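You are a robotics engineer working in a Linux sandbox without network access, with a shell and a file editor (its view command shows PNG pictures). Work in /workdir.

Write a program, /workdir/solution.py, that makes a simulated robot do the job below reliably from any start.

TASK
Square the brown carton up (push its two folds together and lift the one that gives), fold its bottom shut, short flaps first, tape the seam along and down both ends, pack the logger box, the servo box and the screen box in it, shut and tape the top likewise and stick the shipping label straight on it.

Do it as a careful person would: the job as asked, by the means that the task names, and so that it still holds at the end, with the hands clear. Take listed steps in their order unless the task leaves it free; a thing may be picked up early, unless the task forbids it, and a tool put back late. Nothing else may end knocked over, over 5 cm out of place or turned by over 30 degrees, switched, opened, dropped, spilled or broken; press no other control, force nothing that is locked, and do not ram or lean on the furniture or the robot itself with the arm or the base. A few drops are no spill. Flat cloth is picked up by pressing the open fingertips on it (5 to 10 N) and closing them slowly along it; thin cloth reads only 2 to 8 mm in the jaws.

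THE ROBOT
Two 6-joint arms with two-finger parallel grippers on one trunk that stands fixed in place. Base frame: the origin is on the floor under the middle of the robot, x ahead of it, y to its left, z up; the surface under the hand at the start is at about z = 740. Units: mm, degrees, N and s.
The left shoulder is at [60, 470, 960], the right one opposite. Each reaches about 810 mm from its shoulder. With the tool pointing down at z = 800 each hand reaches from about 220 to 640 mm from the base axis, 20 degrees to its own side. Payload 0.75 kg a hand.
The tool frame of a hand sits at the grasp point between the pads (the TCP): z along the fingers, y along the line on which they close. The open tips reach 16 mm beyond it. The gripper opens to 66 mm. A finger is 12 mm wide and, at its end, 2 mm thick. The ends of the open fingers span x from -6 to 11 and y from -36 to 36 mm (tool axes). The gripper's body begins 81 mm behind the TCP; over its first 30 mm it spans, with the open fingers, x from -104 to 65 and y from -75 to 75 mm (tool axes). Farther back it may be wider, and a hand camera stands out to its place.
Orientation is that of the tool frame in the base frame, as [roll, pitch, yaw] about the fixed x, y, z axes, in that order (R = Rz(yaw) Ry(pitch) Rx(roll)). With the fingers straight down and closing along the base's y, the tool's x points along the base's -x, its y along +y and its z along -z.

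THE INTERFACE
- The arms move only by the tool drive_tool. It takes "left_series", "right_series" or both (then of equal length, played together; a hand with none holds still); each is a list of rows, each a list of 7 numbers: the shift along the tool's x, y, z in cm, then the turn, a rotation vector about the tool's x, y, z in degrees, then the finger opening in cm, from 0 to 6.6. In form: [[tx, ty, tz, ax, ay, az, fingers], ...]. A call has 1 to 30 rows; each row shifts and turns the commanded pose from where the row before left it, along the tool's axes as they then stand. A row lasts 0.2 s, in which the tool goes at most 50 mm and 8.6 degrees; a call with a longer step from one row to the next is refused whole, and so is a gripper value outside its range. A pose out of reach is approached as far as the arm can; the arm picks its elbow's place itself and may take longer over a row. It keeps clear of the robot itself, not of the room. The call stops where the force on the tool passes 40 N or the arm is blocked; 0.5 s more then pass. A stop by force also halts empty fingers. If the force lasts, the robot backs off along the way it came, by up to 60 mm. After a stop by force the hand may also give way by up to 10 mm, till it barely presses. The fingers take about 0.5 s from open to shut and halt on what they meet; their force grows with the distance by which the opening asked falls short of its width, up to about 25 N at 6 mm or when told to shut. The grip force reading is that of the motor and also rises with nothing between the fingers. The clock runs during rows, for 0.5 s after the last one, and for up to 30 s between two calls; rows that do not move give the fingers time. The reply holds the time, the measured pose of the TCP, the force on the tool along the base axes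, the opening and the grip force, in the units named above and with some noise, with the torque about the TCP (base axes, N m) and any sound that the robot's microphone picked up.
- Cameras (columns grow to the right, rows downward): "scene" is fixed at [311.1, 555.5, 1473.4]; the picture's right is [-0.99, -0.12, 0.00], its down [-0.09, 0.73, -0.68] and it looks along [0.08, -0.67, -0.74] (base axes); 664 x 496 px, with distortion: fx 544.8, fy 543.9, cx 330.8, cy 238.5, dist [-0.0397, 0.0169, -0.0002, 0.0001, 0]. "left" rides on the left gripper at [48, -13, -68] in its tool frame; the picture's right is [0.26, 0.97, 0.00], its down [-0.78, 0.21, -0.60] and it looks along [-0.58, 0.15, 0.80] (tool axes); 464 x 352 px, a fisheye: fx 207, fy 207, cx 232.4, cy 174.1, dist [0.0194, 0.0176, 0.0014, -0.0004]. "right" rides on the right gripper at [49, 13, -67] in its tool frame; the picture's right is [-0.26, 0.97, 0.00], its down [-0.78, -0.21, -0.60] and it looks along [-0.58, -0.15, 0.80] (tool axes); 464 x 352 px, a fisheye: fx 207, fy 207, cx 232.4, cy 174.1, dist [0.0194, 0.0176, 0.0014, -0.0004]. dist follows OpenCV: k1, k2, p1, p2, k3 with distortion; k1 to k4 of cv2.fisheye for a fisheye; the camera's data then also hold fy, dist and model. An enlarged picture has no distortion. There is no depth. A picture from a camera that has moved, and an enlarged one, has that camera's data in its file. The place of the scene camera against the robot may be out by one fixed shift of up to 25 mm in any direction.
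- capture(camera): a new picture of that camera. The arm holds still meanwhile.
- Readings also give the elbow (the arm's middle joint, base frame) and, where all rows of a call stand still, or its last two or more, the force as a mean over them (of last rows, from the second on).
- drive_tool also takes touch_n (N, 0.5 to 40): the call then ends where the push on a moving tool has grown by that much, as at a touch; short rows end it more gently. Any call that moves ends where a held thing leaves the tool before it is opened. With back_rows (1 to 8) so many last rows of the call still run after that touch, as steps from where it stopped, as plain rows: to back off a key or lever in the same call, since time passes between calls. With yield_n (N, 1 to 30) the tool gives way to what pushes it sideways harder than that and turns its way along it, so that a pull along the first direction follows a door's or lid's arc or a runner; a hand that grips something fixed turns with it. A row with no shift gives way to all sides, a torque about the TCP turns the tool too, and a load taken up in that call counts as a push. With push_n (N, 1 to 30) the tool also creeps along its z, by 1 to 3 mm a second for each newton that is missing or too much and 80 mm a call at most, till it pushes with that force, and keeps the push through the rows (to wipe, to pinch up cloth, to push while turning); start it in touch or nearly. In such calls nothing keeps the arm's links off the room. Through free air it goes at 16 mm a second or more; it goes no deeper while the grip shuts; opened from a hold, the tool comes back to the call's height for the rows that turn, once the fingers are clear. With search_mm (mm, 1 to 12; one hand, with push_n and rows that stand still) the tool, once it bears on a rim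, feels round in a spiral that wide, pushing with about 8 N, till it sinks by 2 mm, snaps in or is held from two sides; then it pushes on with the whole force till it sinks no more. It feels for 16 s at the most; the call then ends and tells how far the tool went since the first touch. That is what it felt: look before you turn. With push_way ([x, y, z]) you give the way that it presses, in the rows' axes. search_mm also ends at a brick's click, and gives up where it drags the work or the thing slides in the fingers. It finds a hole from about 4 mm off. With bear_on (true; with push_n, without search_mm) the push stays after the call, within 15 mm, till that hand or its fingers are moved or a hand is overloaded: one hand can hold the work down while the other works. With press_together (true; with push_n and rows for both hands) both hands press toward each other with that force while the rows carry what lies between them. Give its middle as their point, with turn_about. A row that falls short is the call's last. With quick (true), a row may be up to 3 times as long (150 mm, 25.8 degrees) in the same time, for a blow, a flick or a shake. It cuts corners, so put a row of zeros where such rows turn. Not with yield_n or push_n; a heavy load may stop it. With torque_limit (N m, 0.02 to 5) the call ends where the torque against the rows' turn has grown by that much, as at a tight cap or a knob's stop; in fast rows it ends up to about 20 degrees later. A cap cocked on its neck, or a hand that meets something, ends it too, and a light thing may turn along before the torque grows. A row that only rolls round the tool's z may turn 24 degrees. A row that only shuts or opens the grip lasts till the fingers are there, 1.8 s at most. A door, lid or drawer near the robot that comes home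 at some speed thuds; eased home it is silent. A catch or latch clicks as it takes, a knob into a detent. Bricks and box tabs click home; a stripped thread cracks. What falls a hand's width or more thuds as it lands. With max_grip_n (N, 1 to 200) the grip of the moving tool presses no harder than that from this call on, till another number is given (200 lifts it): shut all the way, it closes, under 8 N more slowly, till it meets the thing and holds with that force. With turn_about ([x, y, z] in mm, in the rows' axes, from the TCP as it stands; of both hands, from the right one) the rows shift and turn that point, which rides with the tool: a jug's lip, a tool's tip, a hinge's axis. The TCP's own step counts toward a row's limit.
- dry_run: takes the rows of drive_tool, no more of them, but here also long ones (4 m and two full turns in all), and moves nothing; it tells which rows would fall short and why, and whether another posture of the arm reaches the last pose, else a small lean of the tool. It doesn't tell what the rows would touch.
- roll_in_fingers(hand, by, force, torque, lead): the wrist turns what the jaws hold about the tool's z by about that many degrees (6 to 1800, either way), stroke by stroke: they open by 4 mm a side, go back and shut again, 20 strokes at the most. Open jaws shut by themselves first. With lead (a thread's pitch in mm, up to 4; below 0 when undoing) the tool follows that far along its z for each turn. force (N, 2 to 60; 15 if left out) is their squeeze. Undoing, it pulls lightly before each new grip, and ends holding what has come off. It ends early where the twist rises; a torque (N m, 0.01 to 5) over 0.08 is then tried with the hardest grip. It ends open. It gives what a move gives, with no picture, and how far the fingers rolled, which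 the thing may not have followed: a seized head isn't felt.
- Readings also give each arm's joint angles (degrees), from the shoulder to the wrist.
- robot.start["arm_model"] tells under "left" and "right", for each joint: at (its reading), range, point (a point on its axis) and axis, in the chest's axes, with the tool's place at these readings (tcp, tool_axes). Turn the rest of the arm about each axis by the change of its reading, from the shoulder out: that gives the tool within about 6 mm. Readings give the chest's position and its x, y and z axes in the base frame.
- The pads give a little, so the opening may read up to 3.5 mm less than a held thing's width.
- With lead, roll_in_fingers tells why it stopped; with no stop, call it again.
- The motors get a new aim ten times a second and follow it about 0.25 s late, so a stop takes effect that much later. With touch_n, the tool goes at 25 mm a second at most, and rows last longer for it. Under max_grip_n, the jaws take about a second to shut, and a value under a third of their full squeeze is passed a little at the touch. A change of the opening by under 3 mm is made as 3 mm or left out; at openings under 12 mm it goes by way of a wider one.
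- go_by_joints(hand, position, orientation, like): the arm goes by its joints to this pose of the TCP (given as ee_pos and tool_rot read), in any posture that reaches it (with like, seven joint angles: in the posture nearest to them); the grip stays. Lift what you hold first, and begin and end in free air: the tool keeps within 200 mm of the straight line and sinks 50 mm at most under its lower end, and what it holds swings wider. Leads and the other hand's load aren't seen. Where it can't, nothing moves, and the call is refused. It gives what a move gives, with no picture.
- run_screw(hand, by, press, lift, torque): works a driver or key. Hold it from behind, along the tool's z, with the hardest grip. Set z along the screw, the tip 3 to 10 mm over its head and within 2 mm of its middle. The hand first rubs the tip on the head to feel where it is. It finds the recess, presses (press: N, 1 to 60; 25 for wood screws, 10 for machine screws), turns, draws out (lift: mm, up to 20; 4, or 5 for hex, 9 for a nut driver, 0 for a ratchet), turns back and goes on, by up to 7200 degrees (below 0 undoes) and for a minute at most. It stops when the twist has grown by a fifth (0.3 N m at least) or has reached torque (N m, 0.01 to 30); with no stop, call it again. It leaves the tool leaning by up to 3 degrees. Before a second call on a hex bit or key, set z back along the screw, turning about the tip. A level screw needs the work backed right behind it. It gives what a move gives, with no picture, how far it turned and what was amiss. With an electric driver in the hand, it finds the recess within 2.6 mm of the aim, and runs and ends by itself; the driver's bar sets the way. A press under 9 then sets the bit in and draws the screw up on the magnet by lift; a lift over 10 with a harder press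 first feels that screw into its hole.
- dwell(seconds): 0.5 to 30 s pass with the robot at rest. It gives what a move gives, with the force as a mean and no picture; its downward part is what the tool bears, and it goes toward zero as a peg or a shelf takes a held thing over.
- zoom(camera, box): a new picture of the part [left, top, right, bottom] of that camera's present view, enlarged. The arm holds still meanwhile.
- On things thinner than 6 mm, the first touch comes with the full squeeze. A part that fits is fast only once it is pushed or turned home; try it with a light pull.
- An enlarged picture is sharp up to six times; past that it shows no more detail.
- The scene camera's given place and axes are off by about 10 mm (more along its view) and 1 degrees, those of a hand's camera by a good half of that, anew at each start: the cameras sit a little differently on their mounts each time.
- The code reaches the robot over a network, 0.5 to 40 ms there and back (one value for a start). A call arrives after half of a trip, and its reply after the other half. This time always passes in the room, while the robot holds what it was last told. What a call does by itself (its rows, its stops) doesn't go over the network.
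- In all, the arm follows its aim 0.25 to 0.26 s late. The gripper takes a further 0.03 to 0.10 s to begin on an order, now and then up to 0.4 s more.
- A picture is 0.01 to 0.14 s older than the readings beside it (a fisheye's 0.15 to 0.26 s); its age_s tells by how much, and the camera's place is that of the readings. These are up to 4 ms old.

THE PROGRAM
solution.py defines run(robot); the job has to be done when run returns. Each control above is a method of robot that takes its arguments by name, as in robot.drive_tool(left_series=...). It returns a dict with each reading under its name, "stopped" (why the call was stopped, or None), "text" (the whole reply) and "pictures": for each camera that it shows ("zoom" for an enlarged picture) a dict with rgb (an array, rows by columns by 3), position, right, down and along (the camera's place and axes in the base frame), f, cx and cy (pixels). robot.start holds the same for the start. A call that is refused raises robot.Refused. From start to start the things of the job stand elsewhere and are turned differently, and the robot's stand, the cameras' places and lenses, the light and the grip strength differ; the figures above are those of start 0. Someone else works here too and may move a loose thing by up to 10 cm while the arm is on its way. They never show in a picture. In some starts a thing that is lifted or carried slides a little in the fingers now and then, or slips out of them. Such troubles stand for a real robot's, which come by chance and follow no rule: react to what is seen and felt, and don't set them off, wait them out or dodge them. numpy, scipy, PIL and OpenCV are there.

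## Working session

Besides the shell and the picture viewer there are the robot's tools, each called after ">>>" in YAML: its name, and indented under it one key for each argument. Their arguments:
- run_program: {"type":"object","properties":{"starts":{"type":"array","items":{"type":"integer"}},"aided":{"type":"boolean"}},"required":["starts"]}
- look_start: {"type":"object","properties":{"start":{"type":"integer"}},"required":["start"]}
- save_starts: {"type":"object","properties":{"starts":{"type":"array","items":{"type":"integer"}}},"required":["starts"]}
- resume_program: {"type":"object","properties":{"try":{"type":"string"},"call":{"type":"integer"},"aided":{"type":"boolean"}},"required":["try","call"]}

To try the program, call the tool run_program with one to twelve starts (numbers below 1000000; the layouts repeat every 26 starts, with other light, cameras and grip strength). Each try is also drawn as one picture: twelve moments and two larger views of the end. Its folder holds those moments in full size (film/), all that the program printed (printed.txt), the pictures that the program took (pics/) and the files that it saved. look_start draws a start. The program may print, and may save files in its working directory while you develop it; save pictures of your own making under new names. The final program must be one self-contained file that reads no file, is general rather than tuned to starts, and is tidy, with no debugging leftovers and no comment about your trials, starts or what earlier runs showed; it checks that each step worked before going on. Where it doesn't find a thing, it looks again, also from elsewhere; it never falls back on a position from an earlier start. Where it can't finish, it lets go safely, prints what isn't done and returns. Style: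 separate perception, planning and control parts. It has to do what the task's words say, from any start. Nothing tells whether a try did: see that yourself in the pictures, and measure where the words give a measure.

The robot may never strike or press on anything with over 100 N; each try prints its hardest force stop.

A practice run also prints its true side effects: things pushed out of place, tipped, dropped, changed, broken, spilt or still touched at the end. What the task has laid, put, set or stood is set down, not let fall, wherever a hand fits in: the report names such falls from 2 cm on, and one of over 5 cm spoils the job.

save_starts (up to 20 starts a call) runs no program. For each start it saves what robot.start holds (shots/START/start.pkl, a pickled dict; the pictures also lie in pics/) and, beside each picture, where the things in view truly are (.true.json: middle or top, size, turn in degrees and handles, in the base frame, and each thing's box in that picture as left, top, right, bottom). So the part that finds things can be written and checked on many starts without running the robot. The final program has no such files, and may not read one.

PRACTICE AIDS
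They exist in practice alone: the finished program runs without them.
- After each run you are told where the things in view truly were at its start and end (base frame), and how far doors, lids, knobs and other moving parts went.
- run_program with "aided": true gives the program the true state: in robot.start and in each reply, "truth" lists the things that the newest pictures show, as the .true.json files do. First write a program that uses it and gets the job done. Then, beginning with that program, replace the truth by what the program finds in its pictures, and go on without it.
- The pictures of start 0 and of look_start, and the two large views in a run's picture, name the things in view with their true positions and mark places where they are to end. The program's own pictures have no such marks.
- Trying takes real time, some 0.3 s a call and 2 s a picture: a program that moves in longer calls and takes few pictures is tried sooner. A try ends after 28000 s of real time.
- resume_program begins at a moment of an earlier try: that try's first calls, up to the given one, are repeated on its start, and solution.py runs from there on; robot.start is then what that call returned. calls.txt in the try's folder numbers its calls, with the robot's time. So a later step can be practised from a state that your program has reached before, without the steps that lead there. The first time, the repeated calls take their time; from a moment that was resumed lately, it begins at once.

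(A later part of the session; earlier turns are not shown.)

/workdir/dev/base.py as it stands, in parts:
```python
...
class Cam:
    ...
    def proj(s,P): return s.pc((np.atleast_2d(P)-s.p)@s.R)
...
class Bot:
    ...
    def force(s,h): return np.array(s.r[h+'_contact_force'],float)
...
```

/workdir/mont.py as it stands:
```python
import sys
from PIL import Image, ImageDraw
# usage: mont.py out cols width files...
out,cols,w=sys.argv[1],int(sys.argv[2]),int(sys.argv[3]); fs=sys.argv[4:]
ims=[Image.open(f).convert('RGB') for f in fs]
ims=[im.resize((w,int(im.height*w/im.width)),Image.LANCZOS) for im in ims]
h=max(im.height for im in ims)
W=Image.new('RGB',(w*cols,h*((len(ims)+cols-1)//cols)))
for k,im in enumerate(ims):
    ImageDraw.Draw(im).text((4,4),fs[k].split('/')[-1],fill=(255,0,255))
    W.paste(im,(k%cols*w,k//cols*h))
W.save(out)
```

```bash
cd /workdir && cat > dev/core.py <<'EOF'
"""geometry, kinematics, low-level control"""
import numpy as np
from scipy.spatial.transform import Rotation

SIDES = ('left', 'right')
X, Y, Z = np.eye(3)
TABLE = 740.0


def vec(*a):
    return np.array(a, float)


def unit(v):
    return np.asarray(v, float) / np.linalg.norm(v)


def norm(v):
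    return float(np.linalg.norm(v))


def sind(a):
    return np.sin(np.radians(a))


def cosd(a):
    return np.cos(np.radians(a))


def atand(y, x):
    return np.degrees(np.arctan2(y, x))


def wrap(a, period=360):
    return (a + period / 2) % period - period / 2


def cross(a, b):
    return np.array([a[1] * b[2] - a[2] * b[1], a[2] * b[0] - a[0] * b[2], a[0] * b[1] - a[1] * b[0]])


def turn(v):
    """Rotation matrix of a rotation vector in degrees."""
    a = norm(v)
    if a < 1e-9:
        return np.eye(3)
    x, y, z = v / a
    k = np.array([[0, -z, y], [z, 0, -x], [-y, x, 0]])
    return np.eye(3) + sind(a) * k + (1 - cosd(a)) * k @ k


def rotvec(R):
    return Rotation.from_matrix(R).as_rotvec(degrees=True)


def axes(z, x=None, y=None):
    """Right-handed axes with this z, and x or y as near to the given one as can be."""
    z = unit(z)
    y = unit(cross(z, x)) if y is None else unit(y - z * (y @ z))
    return np.c_[cross(y, z), y, z]


class Pose:
    def __init__(self, p=(0, 0, 0), R=np.eye(3)):
        self.p, self.R = np.array(p, float), R

    def __matmul__(self, other):
        return Pose(self.at(other.p), self.R @ other.R)

    def __add__(self, shift):
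        return Pose(self.p + shift, self.R)

    def __sub__(self, shift):
        return Pose(self.p - shift, self.R)

    def inv(self):
        return Pose(-self.p @ self.R, self.R.T)

    def at(self, *point):
        return np.array(point if len(point) == 3 else point[0], float) @ self.R.T + self.p

    def local(self, point):
        return (point - self.p) @ self.R

    def nudged(self, d):
        return Pose(self.p + d[:3], turn(d[3:]) @ self.R)

    def minus(self, other):
        return np.r_[self.p - other.p, rotvec(self.R @ other.R.T)]

    def turned(self, v, about):
        R = turn(v)
        return Pose(about + R @ (self.p - about), R @ self.R)

    def toward(self, other, share):
        return self.nudged(other.minus(self) * share)


UPPER, FORE, HAND = np.hypot(300, 60), 300.0, 199.7
LIMITS = np.array([[-175, -104, 2, -175, -105, -175], [175, 70, 178, 175, 126, 175]], float)
TOOL_AXES = np.array([[0, 0, 1], [0, 1, 0], [-1, 0, 0.]])
SIGN = {'left': 1, 'right': -1}


def shoulder(side):
    return vec(60, 470 * SIGN[side], 960)


def chain(side, q):
    """Tool pose, and a point and the direction of each joint's axis."""
    s, S = SIGN[side], shoulder(side)
    upper = turn(-s * q[0] * Z) @ turn(q[1] * Y)
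    elbow = S + upper @ vec(60, 0, 300)
    fore = upper @ turn((q[2] - 90) * Y)
    wrist = elbow + fore[:, 0] * FORE
    hand = fore @ turn(-s * q[3] * X) @ turn(q[4] * Y)
    tool = Pose(wrist + hand[:, 0] * HAND, hand @ turn(-s * q[5] * X) @ TOOL_AXES)
    return (tool, np.array([S, S, elbow, wrist, wrist, wrist]),
            np.array([-s * Z, upper[:, 1], upper[:, 1], -s * fore[:, 0], hand[:, 1], -s * hand[:, 0]]))


def fk(side, q):
    return chain(side, q)[0]


def ik(side, pose, near=None, margin=0):
    """Joint angles for a pose (the wrist's posture nearest to near), or None."""
    s = SIGN[side]
    w = pose.p - pose.R[:, 2] * HAND - shoulder(side)
    d = norm(w)
    if not 60 < d < UPPER + FORE - 1:
        return None
    azimuth, rise = atand(w[1], w[0]), atand(w[2], np.hypot(w[0], w[1]))
    upper = rise + np.degrees(np.arccos((UPPER ** 2 + d * d - FORE ** 2) / (2 * UPPER * d)))
    fore = rise - np.degrees(np.arccos((FORE ** 2 + d * d - UPPER ** 2) / (2 * FORE * d)))
    q2 = atand(300, 60) - upper
    T = (turn(azimuth * Z) @ turn(-fore * Y)).T @ pose.R
    z, found = T[:, 2], []
    for flip in (1, -1):
        bend = flip * np.degrees(np.arccos(np.clip(z[0], -1, 1)))
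        roll = atand(flip * z[1], -flip * z[2])
        rest = (turn(roll * X) @ turn(bend * Y)).T @ T
        found.append(vec(-s * azimuth, q2, 90 - fore - q2, -s * roll, bend, -s * atand(rest[2, 1], rest[1, 1])))
    q = found[0] if near is None else min(found, key=lambda q: np.abs(wrap(q - near))[3:].sum())
    if margin is None or (np.all(q > LIMITS[0] + margin) and np.all(q < LIMITS[1] - margin)):
        return q
    return None


def weight_torques(side, q, load=(0, Z)):
    tool, points, dirs = chain(side, q)
    S, elbow, wrist = points[1:4]
    parts = [(.8, (S + elbow) / 2, 1), (.8, elbow + (wrist - elbow) * .61, 2), (.85, tool.at(0, 0, -107), 5),
             (load[0], tool.at(load[1]), 5)]
    tau = np.zeros(6)
    for mass, centre, last in parts:
        arm = (centre - points) / 1000
        tau[:last + 1] += (9.81 * mass * (dirs[:, 1] * arm[:, 0] - dirs[:, 0] * arm[:, 1]))[:last + 1]
    return tau


SAG = vec(0, .17, .14, .45, .2, .3)
DRAG, DRAG_LOAD = vec(.13, .2, .5, .2, .3, .2), vec(0, .09, 0, 0, 0, 0)


class Failed(Exception):
    pass


class Arm:
    """What is known of one arm. Poses are true ones: the readings corrected by the joints' offsets."""

    def __init__(self, side, reading):
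        self.side = side
        self.offset = np.zeros(6)
        self.fix = np.zeros(6)
        self.lead = np.zeros(6)
        self.load = (0, Z)
        self.grip = 66.0
        self.read(reading)
        self.goal = self.pose
        self.aim = self.q
        self.sent = self.reading

    def read(self, r):
        s = self.side
        self.reading = Pose(r[s + '_ee_pos'], Rotation.from_euler('xyz', r[s + '_tool_rot'], degrees=True).as_matrix())
        joints = np.delete(np.array(r[s + '_joint angles'], float), 2)
        q = ik(s, self.reading, joints, None)
        self.q = joints if q is None or np.abs(q - joints).max() > 3 else q
        self.force = np.array(r[s + '_contact_force'], float)
        self.moment = np.array(r[s + '_moment'], float)
        self.gap, self.squeeze = r[s + '_finger_gap'], r[s + '_grasp_force']

    @property
    def pose(self):
        return fk(self.side, self.q + self.offset)

    @property
    def error(self):
        return self.pose.minus(self.goal)

    def command(self, goal, near, lead, posture=False):
        """Joint target, friction lead and the pose to command so that the tool truly comes to goal."""
        q = ik(self.side, goal.nudged(self.fix), near, None)
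        if q is None:
            raise Failed(f'the {self.side} hand cannot reach {goal.p.round()}')
        q = q - self.offset
        tau = weight_torques(self.side, q, self.load)
        drag = DRAG + DRAG_LOAD * np.abs(tau)
        lead = np.zeros(6) if lead is None else np.clip(lead + 8 * (q - near), -drag, drag)
        return q, lead, fk(self.side, q - SAG * tau + lead)


class Control:
    def __init__(self, robot):
        self.robot = robot
        self.arms = {s: Arm(s, robot.start) for s in SIDES}
        self.reply = robot.start

    def __getitem__(self, side):
        return self.arms[side]

    def call(self, name, **args):
        reply = getattr(self.robot, name)(**args)
        if 'left_ee_pos' in reply:
            self.reply = reply
            for arm in self.arms.values():
                arm.read(reply)
        return reply

    def done(self):
        pass

    def jump(self, side, goal, near=None):
        """Go by the joints, through free air."""
        arm = self[side]
        arm.fix = np.zeros(6)
        q = ik(side, goal, near)
        if q is None:
            raise Failed(f'the {side} hand cannot reach {goal.p.round()}')
        q, _, sent = arm.command(goal, q, None)
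        reply = self.call('go_by_joints', hand=side, position=sent.p.tolist(), like=np.insert(q, 2, 0).tolist(),
                          orientation=Rotation.from_matrix(sent.R).as_euler('xyz', degrees=True).tolist())
        arm.goal, arm.aim, arm.sent, arm.lead = goal, q, sent, np.zeros(6)
        if reply['stopped']:
            arm.goal, arm.aim, arm.sent = arm.pose, arm.q, arm.reading
        self.done()
        return not reply['stopped']

    def move(self, paths, speed=150, spin=30, grip={}, wait=0, relax=True, **options):
        """Move the hands together through their lists of poses; False if the robot stopped on the way."""
        paths = {s: p if isinstance(p, list) else [p] for s, p in paths.items()}
        goals = {s: [self[s].goal] for s in paths}
        for i in range(max(map(len, paths.values()))):
            ends = {s: p[min(i, len(p) - 1)] or goals[s][-1] for s, p in paths.items()}
            steps = [ends[s].minus(goals[s][-1]) for s in paths]
            n = int(np.ceil(max(max(norm(d[:3]) / speed, norm(d[3:]) / spin, .01) for d in steps) * 5 - 1e-6))
            for s in paths:
                goals[s] += [goals[s][-1].toward(ends[s], (k + 1) / n) for k in range(n)]
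        plan = {}
        for s in paths:
            arm = self[s]
            arm.grip = grip.get(s, arm.grip)
            plan[s] = [(arm.goal, arm.aim, arm.lead, arm.sent)]
            for goal in goals[s][1:] + goals[s][-1:] * (wait + relax):
                plan[s].append((goal, *arm.command(goal, *plan[s][-1][1:3])))
            if relax:
                plan[s].append((goals[s][-1], *arm.command(goals[s][-1], plan[s][-1][1], None)))
        count = len(plan[s]) - 1
        for first in range(0, count, 30):
            part = {s: plan[s][first:first + 31] for s in plan}
            series = {s + '_series': [[*(a[3].local(b[3].p) / 10).tolist(), *rotvec(a[3].R.T @ b[3].R).tolist(), self[s].grip / 10]
                                      for a, b in zip(rows, rows[1:])] for s, rows in part.items()}
            stopped = self.call('drive_tool', **series, **options)['stopped']
            for s, rows in part.items():
                arm = self[s]
                arm.goal, arm.aim, arm.lead, arm.sent = rows[-1]
                if stopped:
                    arm.goal, arm.aim, arm.lead, arm.sent = min(rows, key=lambda r: norm(r[3].minus(arm.reading)))
                    if f'({s} hand)' in stopped or len(part) == 1:
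                        arm.goal, arm.aim, arm.lead, arm.sent = arm.pose, arm.q, np.zeros(6), arm.reading
            self.done()
            if stopped:
                return False
        return True

    def trim(self, *sides, tol=1.2, free=(), tries=3):
        """Correct what is left between the hands and their goals, but for the free directions."""
        for _ in range(tries):
            off = []
            for s in sides:
                e = self[s].error
                for d in free:
                    e[:3] -= d * (e[:3] @ d)
                if norm(e[:3]) > tol or norm(e[3:]) > max(1, tol / 2):
                    self[s].fix = np.clip(self[s].fix - .8 * np.clip(e, -10, 10), -25, 25)
                    off.append(s)
            if not off or not self.move({s: None for s in off}):
                break
EOF
cat > dev/dbg.py <<'EOF'
import pickle,glob,os
from core import *
from base import Cam
np.set_printoptions(precision=1, suppress=True, linewidth=220)
CAL={0:dict(left=vec(-.34,-.56,.92,1.23,-.91,-4.4),right=vec(-.1,-.19,.09,-.15,.94,4.3))}
def f0(a): return '['+' '.join(f'{x:.0f}' for x in a)+']'
def f1(a): return '['+' '.join(f'{x:.1f}' for x in a)+']'
class Dev(Control):
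    def __init__(s,robot,st=None):
        super().__init__(robot); s.n=0; s.mem={}; s.truth={}
        if st in CAL:
            for h in SIDES: s[h].offset=CAL[st][h]; s[h].goal=s[h].pose
        if robot.start.get('clock',1)>0:
            best=1e9
            for f in sorted(glob.glob('/workdir/runs/*/st2.pkl'),key=os.path.getmtime)[-40:]:
                with open(f,'rb') as fh:
                    while True:
                        try: e=pickle.load(fh)
                        except Exception: break
                        d=abs(e['clock']-s.reply['clock'])+np.abs(e['pos']-s.key()).sum()*.1
                        if d<=best: best=d; t=e
            print('resumed; match',round(best,2),'call',t['n'])
            s.arms,s.mem,s.n,s.truth=t['arms'],t['mem'],t['n'],t['truth']
        s.upd(robot.start)
    def key(s): return np.r_[s.reply['left_ee_pos'],s.reply['right_ee_pos']]
    def upd(s,r):
        for t in r.get('truth',[]) or []: s.truth[t['name']]=t
    def call(s,name,**k):
        s.n+=1; r=super().call(name,**k); s.upd(r)
        if r.get('stopped'): print(f'[{s.n}] STOP',r['stopped'][:110])
        for l in r['text'].split('\n'):
            if any(w in l for w in('sound','heard','microph','short')): print(f'[{s.n}] >>',l[:200])
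        return r
    def done(s):
        with open('st2.pkl','ab') as f: pickle.dump(dict(clock=s.reply['clock'],pos=s.key(),arms=s.arms,mem=s.mem,n=s.n,truth=s.truth),f)
    def cap(s,c):
        r=s.call('capture',camera=c); s.done(); return Cam(r['pictures'][c])
    def zoom(s,c,box):
        r=s.call('zoom',camera=c,box=[int(b) for b in box]); s.done(); return Cam(r['pictures']['zoom'])
    def zoomat(s,cam,c,P,half):
        u=cam.proj(P)[0]; H,W=cam.rgb.shape[:2]; hx=half; hy=half*.75
        u=np.clip(u,[hx,hy],[W-hx,H-hy])
        return s.zoom(c,[u[0]-hx,u[1]-hy,u[0]+hx,u[1]+hy])
    def T(s,n): return s.truth[n]
    def now(s,n): return s.truth.get('brown carton '+n,{}).get('now',np.nan)
    def show(s,tag='',hs=SIDES):
        print(f'[{s.n}] {tag}',*[f'| {h[0].upper()} {f0(s[h].pose.p)} e{f0(s[h].error)} F{f0(s[h].force)} g{s[h].gap:.0f}' for h in hs])
    def carton(s):
        t=s.truth; c=t.get('brown carton',{}); bw=t.get('brown carton back wall',{}).get('centre',[]); g=lambda n:f'{s.now(n):.0f}'
        print(f"     C {f0(c.get('centre',[]))} y{c.get('yaw')} t{c.get('tilt')} bw{f0(bw)} ang {g('left wall')}/{g('right wall')} bot(f,r,b,l)",*[g(w+' bottom flap') for w in('front','right','back','left')],' top',*[g(w+' top flap') for w in('front','right','back','left')])
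EOF
cat > solution.py <<'EOF'
import sys; sys.path.insert(0,'/workdir/dev')
from dbg import *
def run(robot):
    c=Dev(robot); rng=np.random.default_rng(1); data=[]
    D=axes(-Z,y=Y)
    c.jump('left',Pose((300,300,1050),D)); c.jump('right',Pose((300,-300,1050),D))
    def okq(h,P):
        q=ik(h,P,c[h].aim,8)
        return q is not None and 20<q[4]<115 and q[2]>25 and q[1]<60 and abs(q[3])<130 and np.abs(q-c[h].aim).max()<40
    for it in range(110):
        W={}
        for h in SIDES:
            g=c[h].goal
            while 1:
                k=rng.choice([3,10,40,100]); P=g.nudged(np.r_[rng.normal(size=3)*k,rng.normal(size=3)*k/3])
                if 300<P.p[0]<560 and 150<P.p[1]*SIGN[h]<450 and 930<P.p[2]<1120 and P.R[2,2]<0 and okq(h,P) and okq(h,g.toward(P,.5)): break
            W[h]=P
        q0={h:c[h].aim for h in SIDES}
        if not c.move(W,speed=rng.choice([40,120])): break
        for h in SIDES: data.append(dict(h=h,q=c[h].q,aim=c[h].aim,q0=q0[h],F=c[h].force,e=c[h].error))
    pickle.dump(data,open('ident.pkl','wb'))
    print(len(data),np.std([d['e'] for d in data],0),np.mean([d['e'] for d in data],0),np.std([d['F'] for d in data],0))
EOF
```

```text
(no output)
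```

>>> run_program:
  starts: [0,7,20]
  aided: true

```text
start 0: the program ran to its end; ended at 180 s after 112 calls; force stops 0; side effects: none; picture: runs/015_start0/film.png
truly, at the start (base frame, mm): brown carton middle [324.0, -44.0, 742.0], turned -94.0 degrees; logger box middle [542.0, 143.0, 760.0], turned -27.0 degrees; brown carton inside top [284.0, -41.0, 818.0], turned -94.0 degrees; servo box middle [605.0, -196.0, 757.0], turned 141.0 degrees; screen box middle [520.0, -31.0, 755.0], turned 75.0 degrees; shipping label middle [539.0, -321.0, 815.0], turned -87.0 degrees; brown carton back top flap middle [396.0, -200.0, 751.0], turned to 0.0 degrees (shut 90.0, open 0.0); brown carton back wall middle [312.0, -194.0, 751.0], turned to 178.0 degrees (shut 90.0, open 0.0); brown carton back bottom flap middle [229.0, -187.0, 751.0], turned to 0.0 degrees (shut 90.0, open 0.0); brown carton front top flap middle [407.0, -51.0, 742.0], turned to 0.0 degrees (shut 90.0, open 0.0); label feeder middle [565.0, -320.0, 777.0], turned -87.0 degrees; brown carton left top flap middle [406.0, -15.0, 748.0], turned to 0.0 degrees (shut 90.0, open 0.0); brown carton left wall middle [327.0, -9.0, 748.0], turned to 2.0 degrees (shut 90.0, open 0.0); brown carton front bottom flap middle [240.0, -38.0, 742.0], turned to 0.0 degrees (shut 90.0, open 0.0); brown carton left bottom flap middle [247.0, -3.0, 748.0], turned to 0.0 degrees (shut 90.0, open 0.0); red tape gun middle [458.0, -501.0, 769.0], turned 3.0 degrees
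truly, at the end (base frame, mm): brown carton middle [324.0, -44.0, 742.0], turned -94.0 degrees; logger box middle [542.0, 143.0, 760.0], turned -27.0 degrees; brown carton inside top [284.0, -41.0, 818.0], turned -94.0 degrees; servo box middle [605.0, -196.0, 757.0], turned 141.0 degrees; screen box middle [520.0, -31.0, 755.0], turned 75.0 degrees; shipping label middle [539.0, -321.0, 815.0], turned -87.0 degrees; yellow cloth middle [577.0, 343.0, 763.0], its own corners [[670.0, 352.0, 741.0], [631.0, 289.0, 741.0], [522.0, 301.0, 741.0], [547.0, 438.0, 750.0]], 22% lying open; brown carton left wall middle [327.0, -9.0, 748.0], turned to 2.0 degrees (shut 90.0, open 0.0); brown carton left top flap middle [406.0, -15.0, 748.0], turned to 0.0 degrees (shut 90.0, open 0.0); brown carton left bottom flap middle [247.0, -3.0, 748.0], turned to 0.0 degrees (shut 90.0, open 0.0); red tape gun middle [458.0, -501.0, 769.0], turned 3.0 degrees; brown carton front top flap middle [407.0, -51.0, 742.0], turned to 0.0 degrees (shut 90.0, open 0.0); brown carton front bottom flap middle [240.0, -38.0, 742.0], turned to 0.0 degrees (shut 90.0, open 0.0); label feeder middle [565.0, -320.0, 777.0], turned -87.0 degrees; brown carton back top flap middle [396.0, -200.0, 751.0], turned to 0.0 degrees (shut 90.0, open 0.0); brown carton back wall middle [312.0, -194.0, 751.0], turned to 178.0 degrees (shut 90.0, open 0.0)
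truly, parts that move: brown carton back top flap turns from 90 (shut) to 0 (open) degrees: 0 at the start, 0 to 0 on the way, 0 at the end; brown carton back wall turns from 90 (shut) to 0 (open) degrees: 178 at the start, 178 to 178 on the way, 178 at the end; brown carton back bottom flap turns from 90 (shut) to 0 (open) degrees: 0 at the start, 0 to 0 on the way, 0 at the end; brown carton front top flap turns from 90 (shut) to 0 (open) degrees: 0 at the start, 0 to 0 on the way, 0 at the end; brown carton left top flap turns from 90 (shut) to 0 (open) degrees: 0 at the start, 0 to 0 on the way, 0 at the end; brown carton left wall turns from 90 (shut) to 0 (open) degrees: 2 at the start, 2 to 2 on the way, 2 at the end; brown carton front bottom flap turns from 90 (shut) to 0 (open) degrees: 0 at the start, 0 to 0 on the way, 0 at the end; brown carton left bottom flap turns from 90 (shut) to 0 (open) degrees: 0 at the start, 0 to 0 on the way, 0 at the end
220 [0.8 0.9 0.8 0.2 0.2 0.1] [-0.2 -0.5  1.4 -0.1 -0.1 -0. ] [3.9 2.9 2.2]

start 7: the program ran to its end; ended at 83 s after 52 calls; force stops 0; side effects: none; picture: runs/015_start7/film.png
truly, at the start (base frame, mm): brown carton middle [371.0, -67.0, 742.0], turned -81.0 degrees; logger box middle [454.0, 226.0, 760.0], turned 148.0 degrees; brown carton inside top [332.0, -73.0, 818.0], turned -81.0 degrees; servo box middle [647.0, 112.0, 757.0], turned 126.0 degrees; screen box middle [565.0, 6.0, 755.0], turned -163.0 degrees; shipping label middle [628.0, -236.0, 815.0], turned -84.0 degrees; brown carton back wall middle [396.0, -215.0, 751.0], turned to 178.0 degrees (shut 90.0, open 0.0); brown carton back bottom flap middle [313.0, -229.0, 751.0], turned to 0.0 degrees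 (shut 90.0, open 0.0); brown carton back top flap middle [478.0, -201.0, 751.0], turned to 0.0 degrees (shut 90.0, open 0.0); brown carton front bottom flap middle [288.0, -81.0, 742.0], turned to 0.0 degrees (shut 90.0, open 0.0); brown carton left wall middle [365.0, -32.0, 748.0], turned to 2.0 degrees (shut 90.0, open 0.0); brown carton left bottom flap middle [287.0, -45.0, 748.0], turned to 0.0 degrees (shut 90.0, open 0.0); brown carton front top flap middle [454.0, -53.0, 742.0], turned to 0.0 degrees (shut 90.0, open 0.0); brown carton left top flap middle [444.0, -19.0, 748.0], turned to 0.0 degrees (shut 90.0, open 0.0); label feeder middle [654.0, -233.0, 777.0], turned -84.0 degrees; red tape gun middle [498.0, -458.0, 769.0], turned 16.0 degrees
truly, at the end (base frame, mm): brown carton middle [371.0, -67.0, 742.0], turned -81.0 degrees; logger box middle [454.0, 226.0, 760.0], turned 148.0 degrees; brown carton inside top [332.0, -73.0, 818.0], turned -81.0 degrees; servo box middle [647.0, 112.0, 757.0], turned 126.0 degrees; screen box middle [565.0, 6.0, 755.0], turned -163.0 degrees; shipping label middle [628.0, -236.0, 815.0], turned -84.0 degrees; red tape gun middle [498.0, -458.0, 769.0], turned 16.0 degrees; yellow cloth middle [627.0, 393.0, 763.0], its own corners [[720.0, 402.0, 741.0], [681.0, 339.0, 741.0], [572.0, 351.0, 741.0], [597.0, 488.0, 750.0]], 22% lying open; brown carton right top flap middle [480.0, -237.0, 744.0], turned to -0.0 degrees (shut 90.0, open 0.0); label feeder middle [654.0, -233.0, 777.0], turned -84.0 degrees; brown carton back top flap middle [478.0, -201.0, 751.0], turned to 0.0 degrees (shut 90.0, open 0.0); brown carton back wall middle [396.0, -215.0, 751.0], turned to 178.0 degrees (shut 90.0, open 0.0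); brown carton back bottom flap middle [313.0, -229.0, 751.0], turned to 0.0 degrees (shut 90.0, open 0.0); brown carton left top flap middle [444.0, -19.0, 748.0], turned to 0.0 degrees (shut 90.0, open 0.0); brown carton left wall middle [365.0, -32.0, 748.0], turned to 2.0 degrees (shut 90.0, open 0.0); brown carton front top flap middle [454.0, -53.0, 742.0], turned to 0.0 degrees (shut 90.0, open 0.0)
truly, parts that move: brown carton back wall turns from 90 (shut) to 0 (open) degrees: 178 at the start, 178 to 178 on the way, 178 at the end; brown carton back bottom flap turns from 90 (shut) to 0 (open) degrees: 0 at the start, 0 to 0 on the way, 0 at the end; brown carton back top flap turns from 90 (shut) to 0 (open) degrees: 0 at the start, 0 to 0 on the way, 0 at the end; brown carton front bottom flap turns from 90 (shut) to 0 (open) degrees: 0 at the start, 0 to 0 on the way, 0 at the end; brown carton left wall turns from 90 (shut) to 0 (open) degrees: 2 at the start, 2 to 2 on the way, 2 at the end; brown carton left bottom flap turns from 90 (shut) to 0 (open) degrees: 0 at the start, 0 to 0 on the way, 0 at the end; brown carton front top flap turns from 90 (shut) to 0 (open) degrees: 0 at the start, 0 to 0 on the way, 0 at the end; brown carton left top flap turns from 90 (shut) to 0 (open) degrees: 0 at the start, 0 to 0 on the way, 0 at the end
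[52] STOP stopped in row 3 (right hand): the arm was blocked (forearm on something outside); the commanded pose is now t
98 [1.  3.3 1.  0.2 0.2 0.5] [-0.6  0.6  1.3 -0.1 -0.1  0.1] [3.6 3.2 2.1]

start 20: the program ran to its end; ended at 182 s after 112 calls; force stops 0; side effects: none; picture: runs/015_start20/film.png
truly, at the start (base frame, mm): brown carton middle [283.0, -27.0, 742.0], turned -87.0 degrees; logger box middle [581.0, -31.0, 760.0], turned -145.0 degrees; brown carton inside top [243.0, -29.0, 818.0], turned -87.0 degrees; servo box middle [449.0, 152.0, 757.0], turned -84.0 degrees; screen box middle [583.0, 135.0, 755.0], turned 21.0 degrees; shipping label middle [564.0, -253.0, 815.0], turned -79.0 degrees; brown carton back wall middle [289.0, -177.0, 751.0], turned to 178.0 degrees (shut 90.0, open 0.0); brown carton left wall middle [281.0, 8.0, 748.0], turned to 2.0 degrees (shut 90.0, open 0.0); brown carton back top flap middle [373.0, -173.0, 751.0], turned to 0.0 degrees (shut 90.0, open 0.0); brown carton left bottom flap middle [201.0, 4.0, 748.0], turned to 0.0 degrees (shut 90.0, open 0.0); brown carton left top flap middle [361.0, 11.0, 748.0], turned to 0.0 degrees (shut 90.0, open 0.0); brown carton back bottom flap middle [206.0, -181.0, 751.0], turned to 0.0 degrees (shut 90.0, open 0.0); brown carton front bottom flap middle [199.0, -31.0, 742.0], turned to 0.0 degrees (shut 90.0, open 0.0); brown carton front top flap middle [367.0, -23.0, 742.0], turned to 0.0 degrees (shut 90.0, open 0.0); label feeder middle [589.0, -248.0, 777.0], turned -79.0 degrees
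truly, at the end (base frame, mm): brown carton middle [283.0, -27.0, 742.0], turned -87.0 degrees; logger box middle [581.0, -31.0, 760.0], turned -145.0 degrees; brown carton inside top [243.0, -29.0, 818.0], turned -87.0 degrees; servo box middle [449.0, 152.0, 757.0], turned -84.0 degrees; screen box middle [583.0, 135.0, 755.0], turned 21.0 degrees; shipping label middle [564.0, -253.0, 815.0], turned -79.0 degrees; yellow cloth middle [577.0, 342.0, 763.0], its own corners [[670.0, 352.0, 741.0], [631.0, 289.0, 741.0], [522.0, 301.0, 741.0], [547.0, 438.0, 750.0]], 22% lying open; brown carton left top flap middle [361.0, 11.0, 748.0], turned to 0.0 degrees (shut 90.0, open 0.0); brown carton left wall middle [281.0, 8.0, 748.0], turned to 2.0 degrees (shut 90.0, open 0.0); brown carton front top flap middle [367.0, -23.0, 742.0], turned to 0.0 degrees (shut 90.0, open 0.0); brown carton left bottom flap middle [201.0, 4.0, 748.0], turned to 0.0 degrees (shut 90.0, open 0.0); red tape gun middle [523.0, -464.0, 769.0], turned 19.0 degrees; brown carton front bottom flap middle [199.0, -31.0, 742.0], turned to 0.0 degrees (shut 90.0, open 0.0); brown carton back top flap middle [373.0, -173.0, 751.0], turned to 0.0 degrees (shut 90.0, open 0.0); brown carton back wall middle [289.0, -177.0, 751.0], turned to 178.0 degrees (shut 90.0, open 0.0); label feeder middle [589.0, -248.0, 777.0], turned -79.0 degrees
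truly, parts that move: brown carton back wall turns from 90 (shut) to 0 (open) degrees: 178 at the start, 178 to 178 on the way, 178 at the end; brown carton left wall turns from 90 (shut) to 0 (open) degrees: 2 at the start, 2 to 2 on the way, 2 at the end; brown carton back top flap turns from 90 (shut) to 0 (open) degrees: 0 at the start, 0 to 0 on the way, 0 at the end; brown carton left bottom flap turns from 90 (shut) to 0 (open) degrees: 0 at the start, 0 to 0 on the way, 0 at the end; brown carton left top flap turns from 90 (shut) to 0 (open) degrees: 0 at the start, 0 to 0 on the way, 0 at the end; brown carton back bottom flap turns from 90 (shut) to 0 (open) degrees: 0 at the start, 0 to 0 on the way, 0 at the end; brown carton front bottom flap turns from 90 (shut) to 0 (open) degrees: 0 at the start, 0 to 0 on the way, 0 at the end; brown carton front top flap turns from 90 (shut) to 0 (open) degrees: 0 at the start, 0 to 0 on the way, 0 at the end
220 [0.8 0.7 0.8 0.2 0.2 0.1] [-0.2 -0.5  1.4 -0.1 -0.1 -0. ] [3.7 2.4 2.1]
```

```bash
cd /workdir/dev && cat > id2.py <<'EOF'
from dbg import *
np.set_printoptions(precision=3)
D=[]
for st in(0,7,20):
    d=pickle.load(open(f'../runs/015_start{st}/ident.pkl','rb')); D+=d
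    if st==7:
        for x in d[-6:]: print(x['h'],x['q'].round(1),fk(x['h'],x['q']).p.round(),x['e'].round(1),chain(x['h'],x['q'])[1][2:4].round())
E=np.array([d['q']-d['aim'] for d in D]);G=np.array([weight_torques(d['h'],d['q']) for d in D]);dq=np.array([d['aim']-d['q0'] for d in D]); S=np.array([SIGN[d['h']] for d in D])
for j in range(6):
    m=(np.abs(dq[:,j])>.3)&(np.abs(E[:,j])<1); sg=np.sign(dq[m,j]); M=np.c_[sg,sg*np.abs(G[m,j]),G[m,j],np.ones(m.sum())]; c=np.linalg.lstsq(M,E[m,j],rcond=None)[0]
    print(j,c,'res',(M@c-E[m,j]).std().round(3),'G',G[:,j].mean().round(2),G[:,j].std().round(2),'mean e',E[m,j].mean().round(3))
EOF
python3 id2.py; cd ..; python3 mont.py tmp/m.png 2 600 runs/015_start7/film/11* runs/015_start7/pics/000_scene.png
```

```text
left [ 25.8  11.9 102.6 -26.9  50.4 -71.6] [498. 336. 939.] [-1.3  0.5 -0.3  0.   0.1 -0. ] [[ 169.  417. 1241.]
 [ 414.  298. 1117.]]
right [-20.9  21.7 107.1  73.9  92.1  28.1] [ 465. -419.  990.] [-2.8  9.5  2.1 -0.  -0.1  1.4] [[ 216. -529. 1217.]
 [ 434. -613. 1029.]]
left [ 25.7  12.4 102.6 -26.4  50.  -73. ] [498. 335. 935.] [-0.8  0.1  0.3 -0.   0.1 -0.2] [[ 171.  417. 1240.]
 [ 416.  299. 1114.]]
right [-20.4  22.1 104.6  73.2  88.2  27.9] [ 482. -423.  986.] [-1.5  3.8  0.8 -0.1 -0.1  0.3] [[ 218. -529. 1215.]
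 [ 443. -612. 1036.]]
left [ 18.3   0.3 116.1   3.2  33.5 -93.1] [467. 329. 954.] [ 1.3 -0.7  1.1 -0.  -0.3 -0.2] [[ 118.  451. 1260.]
 [ 374.  366. 1127.]]
right [-19.8  23.6 102.3  72.5  88.7  31.3] [ 488. -422.  984.] [-2.8 10.5  2.1 -0.1  0.2  1.5] [[ 224. -529. 1211.]
 [ 453. -612. 1035.]]
0 [-0.023  0.     0.    -0.023] res 0.166 G 0.0 0.0 mean e -0.022
1 [-0.036  0.003 -0.023 -0.063] res 0.173 G 5.62 1.32 mean e -0.193
2 [ 0.035 -0.013 -0.229  0.784] res 0.221 G 3.69 0.33 mean e -0.06
3 [ 0.025 -0.113  0.236 -0.061] res 0.152 G -0.1 0.4 mean e -0.08
4 [0.06  0.006 0.121 0.04 ] res 0.166 G -0.13 0.23 mean e 0.031
5 [ 0.001  0.    -0.     0.054] res 0.221 G 0.0 0.0 mean e 0.054
```

View /workdir/tmp/m.png

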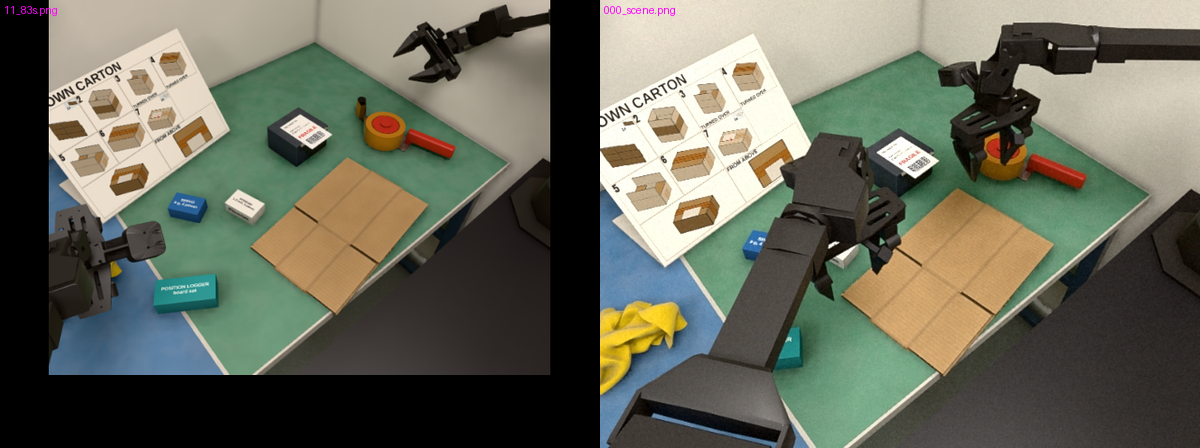

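```bash
cd /workdir && sed -i 's/^SAG = .*/SAG = vec(0, .137, .125, .68, .32, .3)/' dev/core.py
cat > solution.py <<'EOF'
import sys; sys.path.insert(0,'/workdir/dev')
from dbg import *
def run(robot):
    c=Dev(robot,0); L,R=c['left'],c['right']
    tip=lambda p,Rm:Pose(p-Rm[:,2]*16,Rm)
    now=lambda: c.now('left wall')
    bw=c.T('brown carton back wall'); a=vec(*bw['pivot'])-vec(*c.T('brown carton left wall')['centre']); u=unit(a*vec(1,1,0)); v=cross(Z,u); o=vec(*bw['centre'][:2],740)-150*u
    P=lambda a,z,w=0: o+u*a+v*w+Z*z
    tl,tr=45,12
    RL=axes(u*sind(tl)-Z*cosd(tl),x=-v); RR=axes(-u*sind(tr)-Z*cosd(tr),x=-v)
    c.jump('left',tip(P(-130,100),RL)); c.jump('right',tip(P(280,100),RR))
    c.move(dict(left=tip(P(-118,12),RL),right=tip(P(275,12),RR)),grip=dict(left=0,right=0)); c.trim(*SIDES); c.show('above'); c.cap('scene')
    c.move(dict(left=tip(P(-118,-3),RL),right=tip(P(270,5),RR)),speed=30); c.show('down')
    out=[]
    for d in range(0,-60,-3):
        R.fix[2]-=.5*R.error[2]
        c.move(dict(right=tip(P(260+d,5),RR)),speed=30,relax=False); f=R.force
        pv=vec(*c.T('brown carton back wall')['pivot']); tp=R.pose.at(0,0,16)
        out.append(f"{f@u:.0f}/{L.force@u:.0f},z{tp[2]-pv[2]:.1f},u{(tp-pv)@u:.0f},e{R.error[:3]@u:.0f}:{now()}")
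        if f@u>20 or now()>5: break
    print(*out); c.show('pushed'); out=[]
    for k in range(12):
        c.move(dict(right=R.goal+Z*4-u*.5),speed=30,relax=False); f=R.force
        pv=vec(*c.T('brown carton back wall')['pivot']); tp=R.pose.at(0,0,16)
        out.append(f"{f@u:.0f}/{L.force@u:.0f},z{tp[2]-pv[2]:.1f},u{(tp-pv)@u:.0f},e{R.error[:3]@u:.0f}:{now()}")
    print(*out); c.show('lifted'); c.mem.update(u=u,v=v,o=o); c.cap('scene'); c.carton()
EOF
```

```text
(no output)
```

>>> run_program:
  starts: [0]
  aided: true

```text
start 0: the program ran to its end; ended at 26 s after 32 calls; force stops 0; side effects: parcel is still touched; parcel back is still touched; picture: runs/016_start0/film.png
truly, at the start (base frame, mm): brown carton middle [324.0, -44.0, 742.0], turned -94.0 degrees; logger box middle [542.0, 143.0, 760.0], turned -27.0 degrees; brown carton inside top [284.0, -41.0, 818.0], turned -94.0 degrees; servo box middle [605.0, -196.0, 757.0], turned 141.0 degrees; screen box middle [520.0, -31.0, 755.0], turned 75.0 degrees; shipping label middle [539.0, -321.0, 815.0], turned -87.0 degrees; brown carton back top flap middle [396.0, -200.0, 751.0], turned to 0.0 degrees (shut 90.0, open 0.0); brown carton back wall middle [312.0, -194.0, 751.0], turned to 178.0 degrees (shut 90.0, open 0.0); brown carton back bottom flap middle [229.0, -187.0, 751.0], turned to 0.0 degrees (shut 90.0, open 0.0); brown carton front top flap middle [407.0, -51.0, 742.0], turned to 0.0 degrees (shut 90.0, open 0.0); label feeder middle [565.0, -320.0, 777.0], turned -87.0 degrees; brown carton left top flap middle [406.0, -15.0, 748.0], turned to 0.0 degrees (shut 90.0, open 0.0); brown carton left wall middle [327.0, -9.0, 748.0], turned to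 2.0 degrees (shut 90.0, open 0.0); brown carton front bottom flap middle [240.0, -38.0, 742.0], turned to 0.0 degrees (shut 90.0, open 0.0); brown carton left bottom flap middle [247.0, -3.0, 748.0], turned to 0.0 degrees (shut 90.0, open 0.0); red tape gun middle [458.0, -501.0, 769.0], turned 3.0 degrees
truly, at the end (base frame, mm): logger box middle [542.0, 143.0, 760.0], turned -27.0 degrees; brown carton inside top [297.0, -14.0, 832.0], turned -95.0 degrees; servo box middle [605.0, -196.0, 757.0], turned 141.0 degrees; screen box middle [520.0, -31.0, 755.0], turned 75.0 degrees; shipping label middle [539.0, -321.0, 815.0], turned -87.0 degrees; brown carton right wall middle [318.0, -210.0, 783.0], turned to 2.0 degrees (shut 90.0, open 0.0); brown carton left wall middle [339.0, 8.0, 758.0], turned to 2.0 degrees (shut 90.0, open 0.0); brown carton left top flap middle [418.0, 0.0, 758.0], turned to 0.0 degrees (shut 90.0, open 0.0); brown carton right bottom flap middle [238.0, -203.0, 783.0], turned to -0.0 degrees (shut 90.0, open 0.0); brown carton back wall middle [321.0, -175.0, 785.0], turned to 178.0 degrees (shut 90.0, open 0.0); brown carton left bottom flap middle [259.0, 15.0, 758.0], turned to 0.0 degrees (shut 90.0, open 0.0); brown carton back top flap middle [405.0, -183.0, 784.0], turned to 0.0 degrees (shut 90.0, open 0.0); brown carton back bottom flap middle [238.0, -167.0, 785.0], turned to 0.0 degrees (shut 90.0, open 0.0); brown carton front top flap middle [419.0, -36.0, 756.0], turned to 0.1 degrees (shut 90.0, open 0.0); brown carton front bottom flap middle [252.0, -20.0, 756.0], turned to -0.0 degrees (shut 90.0, open 0.0); label feeder middle [565.0, -320.0, 777.0], turned -87.0 degrees
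truly, parts that move: brown carton back top flap turns from 90 (shut) to 0 (open) degrees: 0 at the start, 0 to 0 on the way, 0 at the end; brown carton back wall turns from 90 (shut) to 0 (open) degrees: 178 at the start, 178 to 178 on the way, 178 at the end; brown carton back bottom flap turns from 90 (shut) to 0 (open) degrees: 0 at the start, 0 to 0 on the way, 0 at the end; brown carton front top flap turns from 90 (shut) to 0 (open) degrees: 0 at the start, 0 to 0.1 on the way, 0.1 at the end; brown carton left top flap turns from 90 (shut) to 0 (open) degrees: 0 at the start, 0 to 0 on the way, 0 at the end; brown carton left wall turns from 90 (shut) to 0 (open) degrees: 2 at the start, 2 to 2 on the way, 2 at the end; brown carton front bottom flap turns from 90 (shut) to 0 (open) degrees: 0 at the start, 0 to 0 on the way, -0 at the end; brown carton left bottom flap turns from 90 (shut) to 0 (open) degrees: 0 at the start, 0 to 0 on the way, 0 at the end
[5] above | L [334 84 763] e[0 -0 -1 0 0 0] F[-2 0 -2] g0 | R [303 -322 768] e[1 0 0 0 -0 -0] F[-2 -2 2] g0
[7] down | L [335 84 752] e[1 -0 3 -0 0 0] F[-5 7 7] g0 | R [303 -317 760] e[1 0 -0 -0 -0 -0] F[-2 -1 0] g0
5/-5,z-4.1,u3,e1:2.0 6/-5,z-5.1,u4,e1:2.0 8/-5,z-5.3,u3,e4:2.0 9/-6,z-4.9,u3,e4:2.0 12/-7,z-5.3,u3,e7:2.0 13/-9,z-4.9,u3,e9:2.0 13/-8,z-4.4,u3,e11:2.0 14/-9,z-4.6,u3,e13:2.0 17/-9,z-4.3,u3,e15:2.0 18/-10,z-4.7,u2,e16:2.0 19/-11,z-5.4,u3,e18:2.0 23/-12,z-4.4,u3,e20:2.0
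[19] pushed | L [347 93 752] e[14 9 3 0 -0 2] F[-2 12 8] g0 | R [308 -294 760] e[2 -20 -0 -1 1 -1] F[-11 -23 4] g0
16/-12,z-4.6,u3,e20:2.0 16/-11,z-4.9,u3,e20:2.0 18/-12,z-4.6,u3,e20:2.0 18/-12,z-4.9,u3,e20:2.0 19/-12,z-4.4,u3,e21:2.0 17/-12,z-4.5,u3,e21:2.0 18/-11,z-4.8,u3,e21:2.0 19/-11,z-4.8,u2,e21:2.0 17/-12,z-4.9,u3,e21:2.0 19/-13,z-5.3,u3,e21:2.0 19/-11,z-4.5,u3,e21:2.0 18/-12,z-5.2,u2,e21:2.0
[31] lifted | L [348 94 752] e[14 9 3 0 -0 2] F[-1 12 7] g0 | R [310 -289 808] e[3 -21 -1 -2 1 -1] F[-2 -18 -8] g0
     C [324 -44 742] y-94.0 t0 bw[321 -175 785] ang 2/nan bot(f,r,b,l) -0 nan 0 0  top 0 nan 0 0
```

```bash
cd /workdir
cat > solution.py <<'EOF'
import sys; sys.path.insert(0,'/workdir/dev')
from dbg import *
def run(robot):
    c=Dev(robot,0); L,R=c['left'],c['right']; K=[]
    tip=lambda p,Rm:Pose(p-Rm[:,2]*16,Rm)
    now=lambda: c.now('left wall')
    bw=c.T('brown carton back wall'); a=vec(*bw['pivot'])-vec(*c.T('brown carton left wall')['centre']); u=unit(a*vec(1,1,0)); v=cross(Z,u); o=vec(*bw['centre'][:2],740)-150*u
    P=lambda a,z,w=0: o+u*a+v*w+Z*z
    tl,tr=48,47
    RL=axes(u*sind(tl)-Z*cosd(tl),x=-v); RR=axes(-u*sind(tr)-Z*cosd(tr),x=-v)
    def log():
        pv=vec(*c.T('brown carton back wall')['pivot']); tp=R.pose.at(0,0,16)
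        for A in (L,R): K.append((A.side,A.q,ik(A.side,A.sent,A.q),A.force,A.moment))
        pickle.dump(K,open('K.pkl','wb'))
        return f"{R.force@u:.0f}/{L.force@u:.0f},z{tp[2]-pv[2]:.1f},u{(tp-pv)@u:.0f}:{now()}"
    c.jump('left',tip(P(-130,100),RL)); c.jump('right',tip(P(280,100),RR))
    c.move(dict(left=tip(P(-116,12),RL),right=tip(P(275,12),RR)),grip=dict(left=0,right=0)); c.trim(*SIDES); c.cap('scene')
    c.move(dict(left=tip(P(-116,-2),RL),right=tip(P(275,-2),RR)),speed=30); c.show('down')
    z0=R.pose.at(0,0,16)[2]-740; print('tip on table',z0,L.pose.at(0,0,16)[2]-740)
    hz=z0+7.5
    c.move(dict(right=tip(P(267,hz),RR)),speed=30); c.trim('right',tol=.6)
    out=[]
    for d in range(0,-60,-3):
        for A in (L,R): A.fix[:3]-=.5*v*(A.error[:3]@v)
        R.fix[2]-=.5*R.error[2]
        c.move(dict(right=tip(P(260+d,hz),RR),left=L.goal+u*(1.5 if d<-8 else 0)),speed=30,relax=False); out.append(log())
        if R.force@u>27 or now()>5: break
    print(*out); c.show('pushed'); out=[]
    for k in range(8):
        c.move(dict(right=R.goal+Z*3),speed=30,relax=False); out.append(log())
    print(*out); c.show('lifted'); c.mem.update(u=u,v=v,o=o); c.cap('scene'); c.carton()
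    if now()<5: return
    th=now(); t=R.pose.at(0,0,16); H=t-150*(u*cosd(th)+Z*sind(th))
    L.fix[:]=0; R.fix[:]=0; Lp=L.pose-Z*3
    for th in range(15,100,10):
        c.move(dict(right=tip(H+(150-8)*(u*cosd(th)+Z*sind(th)),RR),left=Lp),speed=40,relax=False); print(th,log(),f0(R.force),f0(R.error))
    c.cap('scene'); c.carton()
    c.move(dict(right=R.goal+Z*15+u*25),speed=30); c.carton()
    c.call('dwell',seconds=3);c.cap('scene'); c.carton()
    c.call('dwell',seconds=20);c.cap('scene'); c.carton()
EOF
```

```text
(no output)
```

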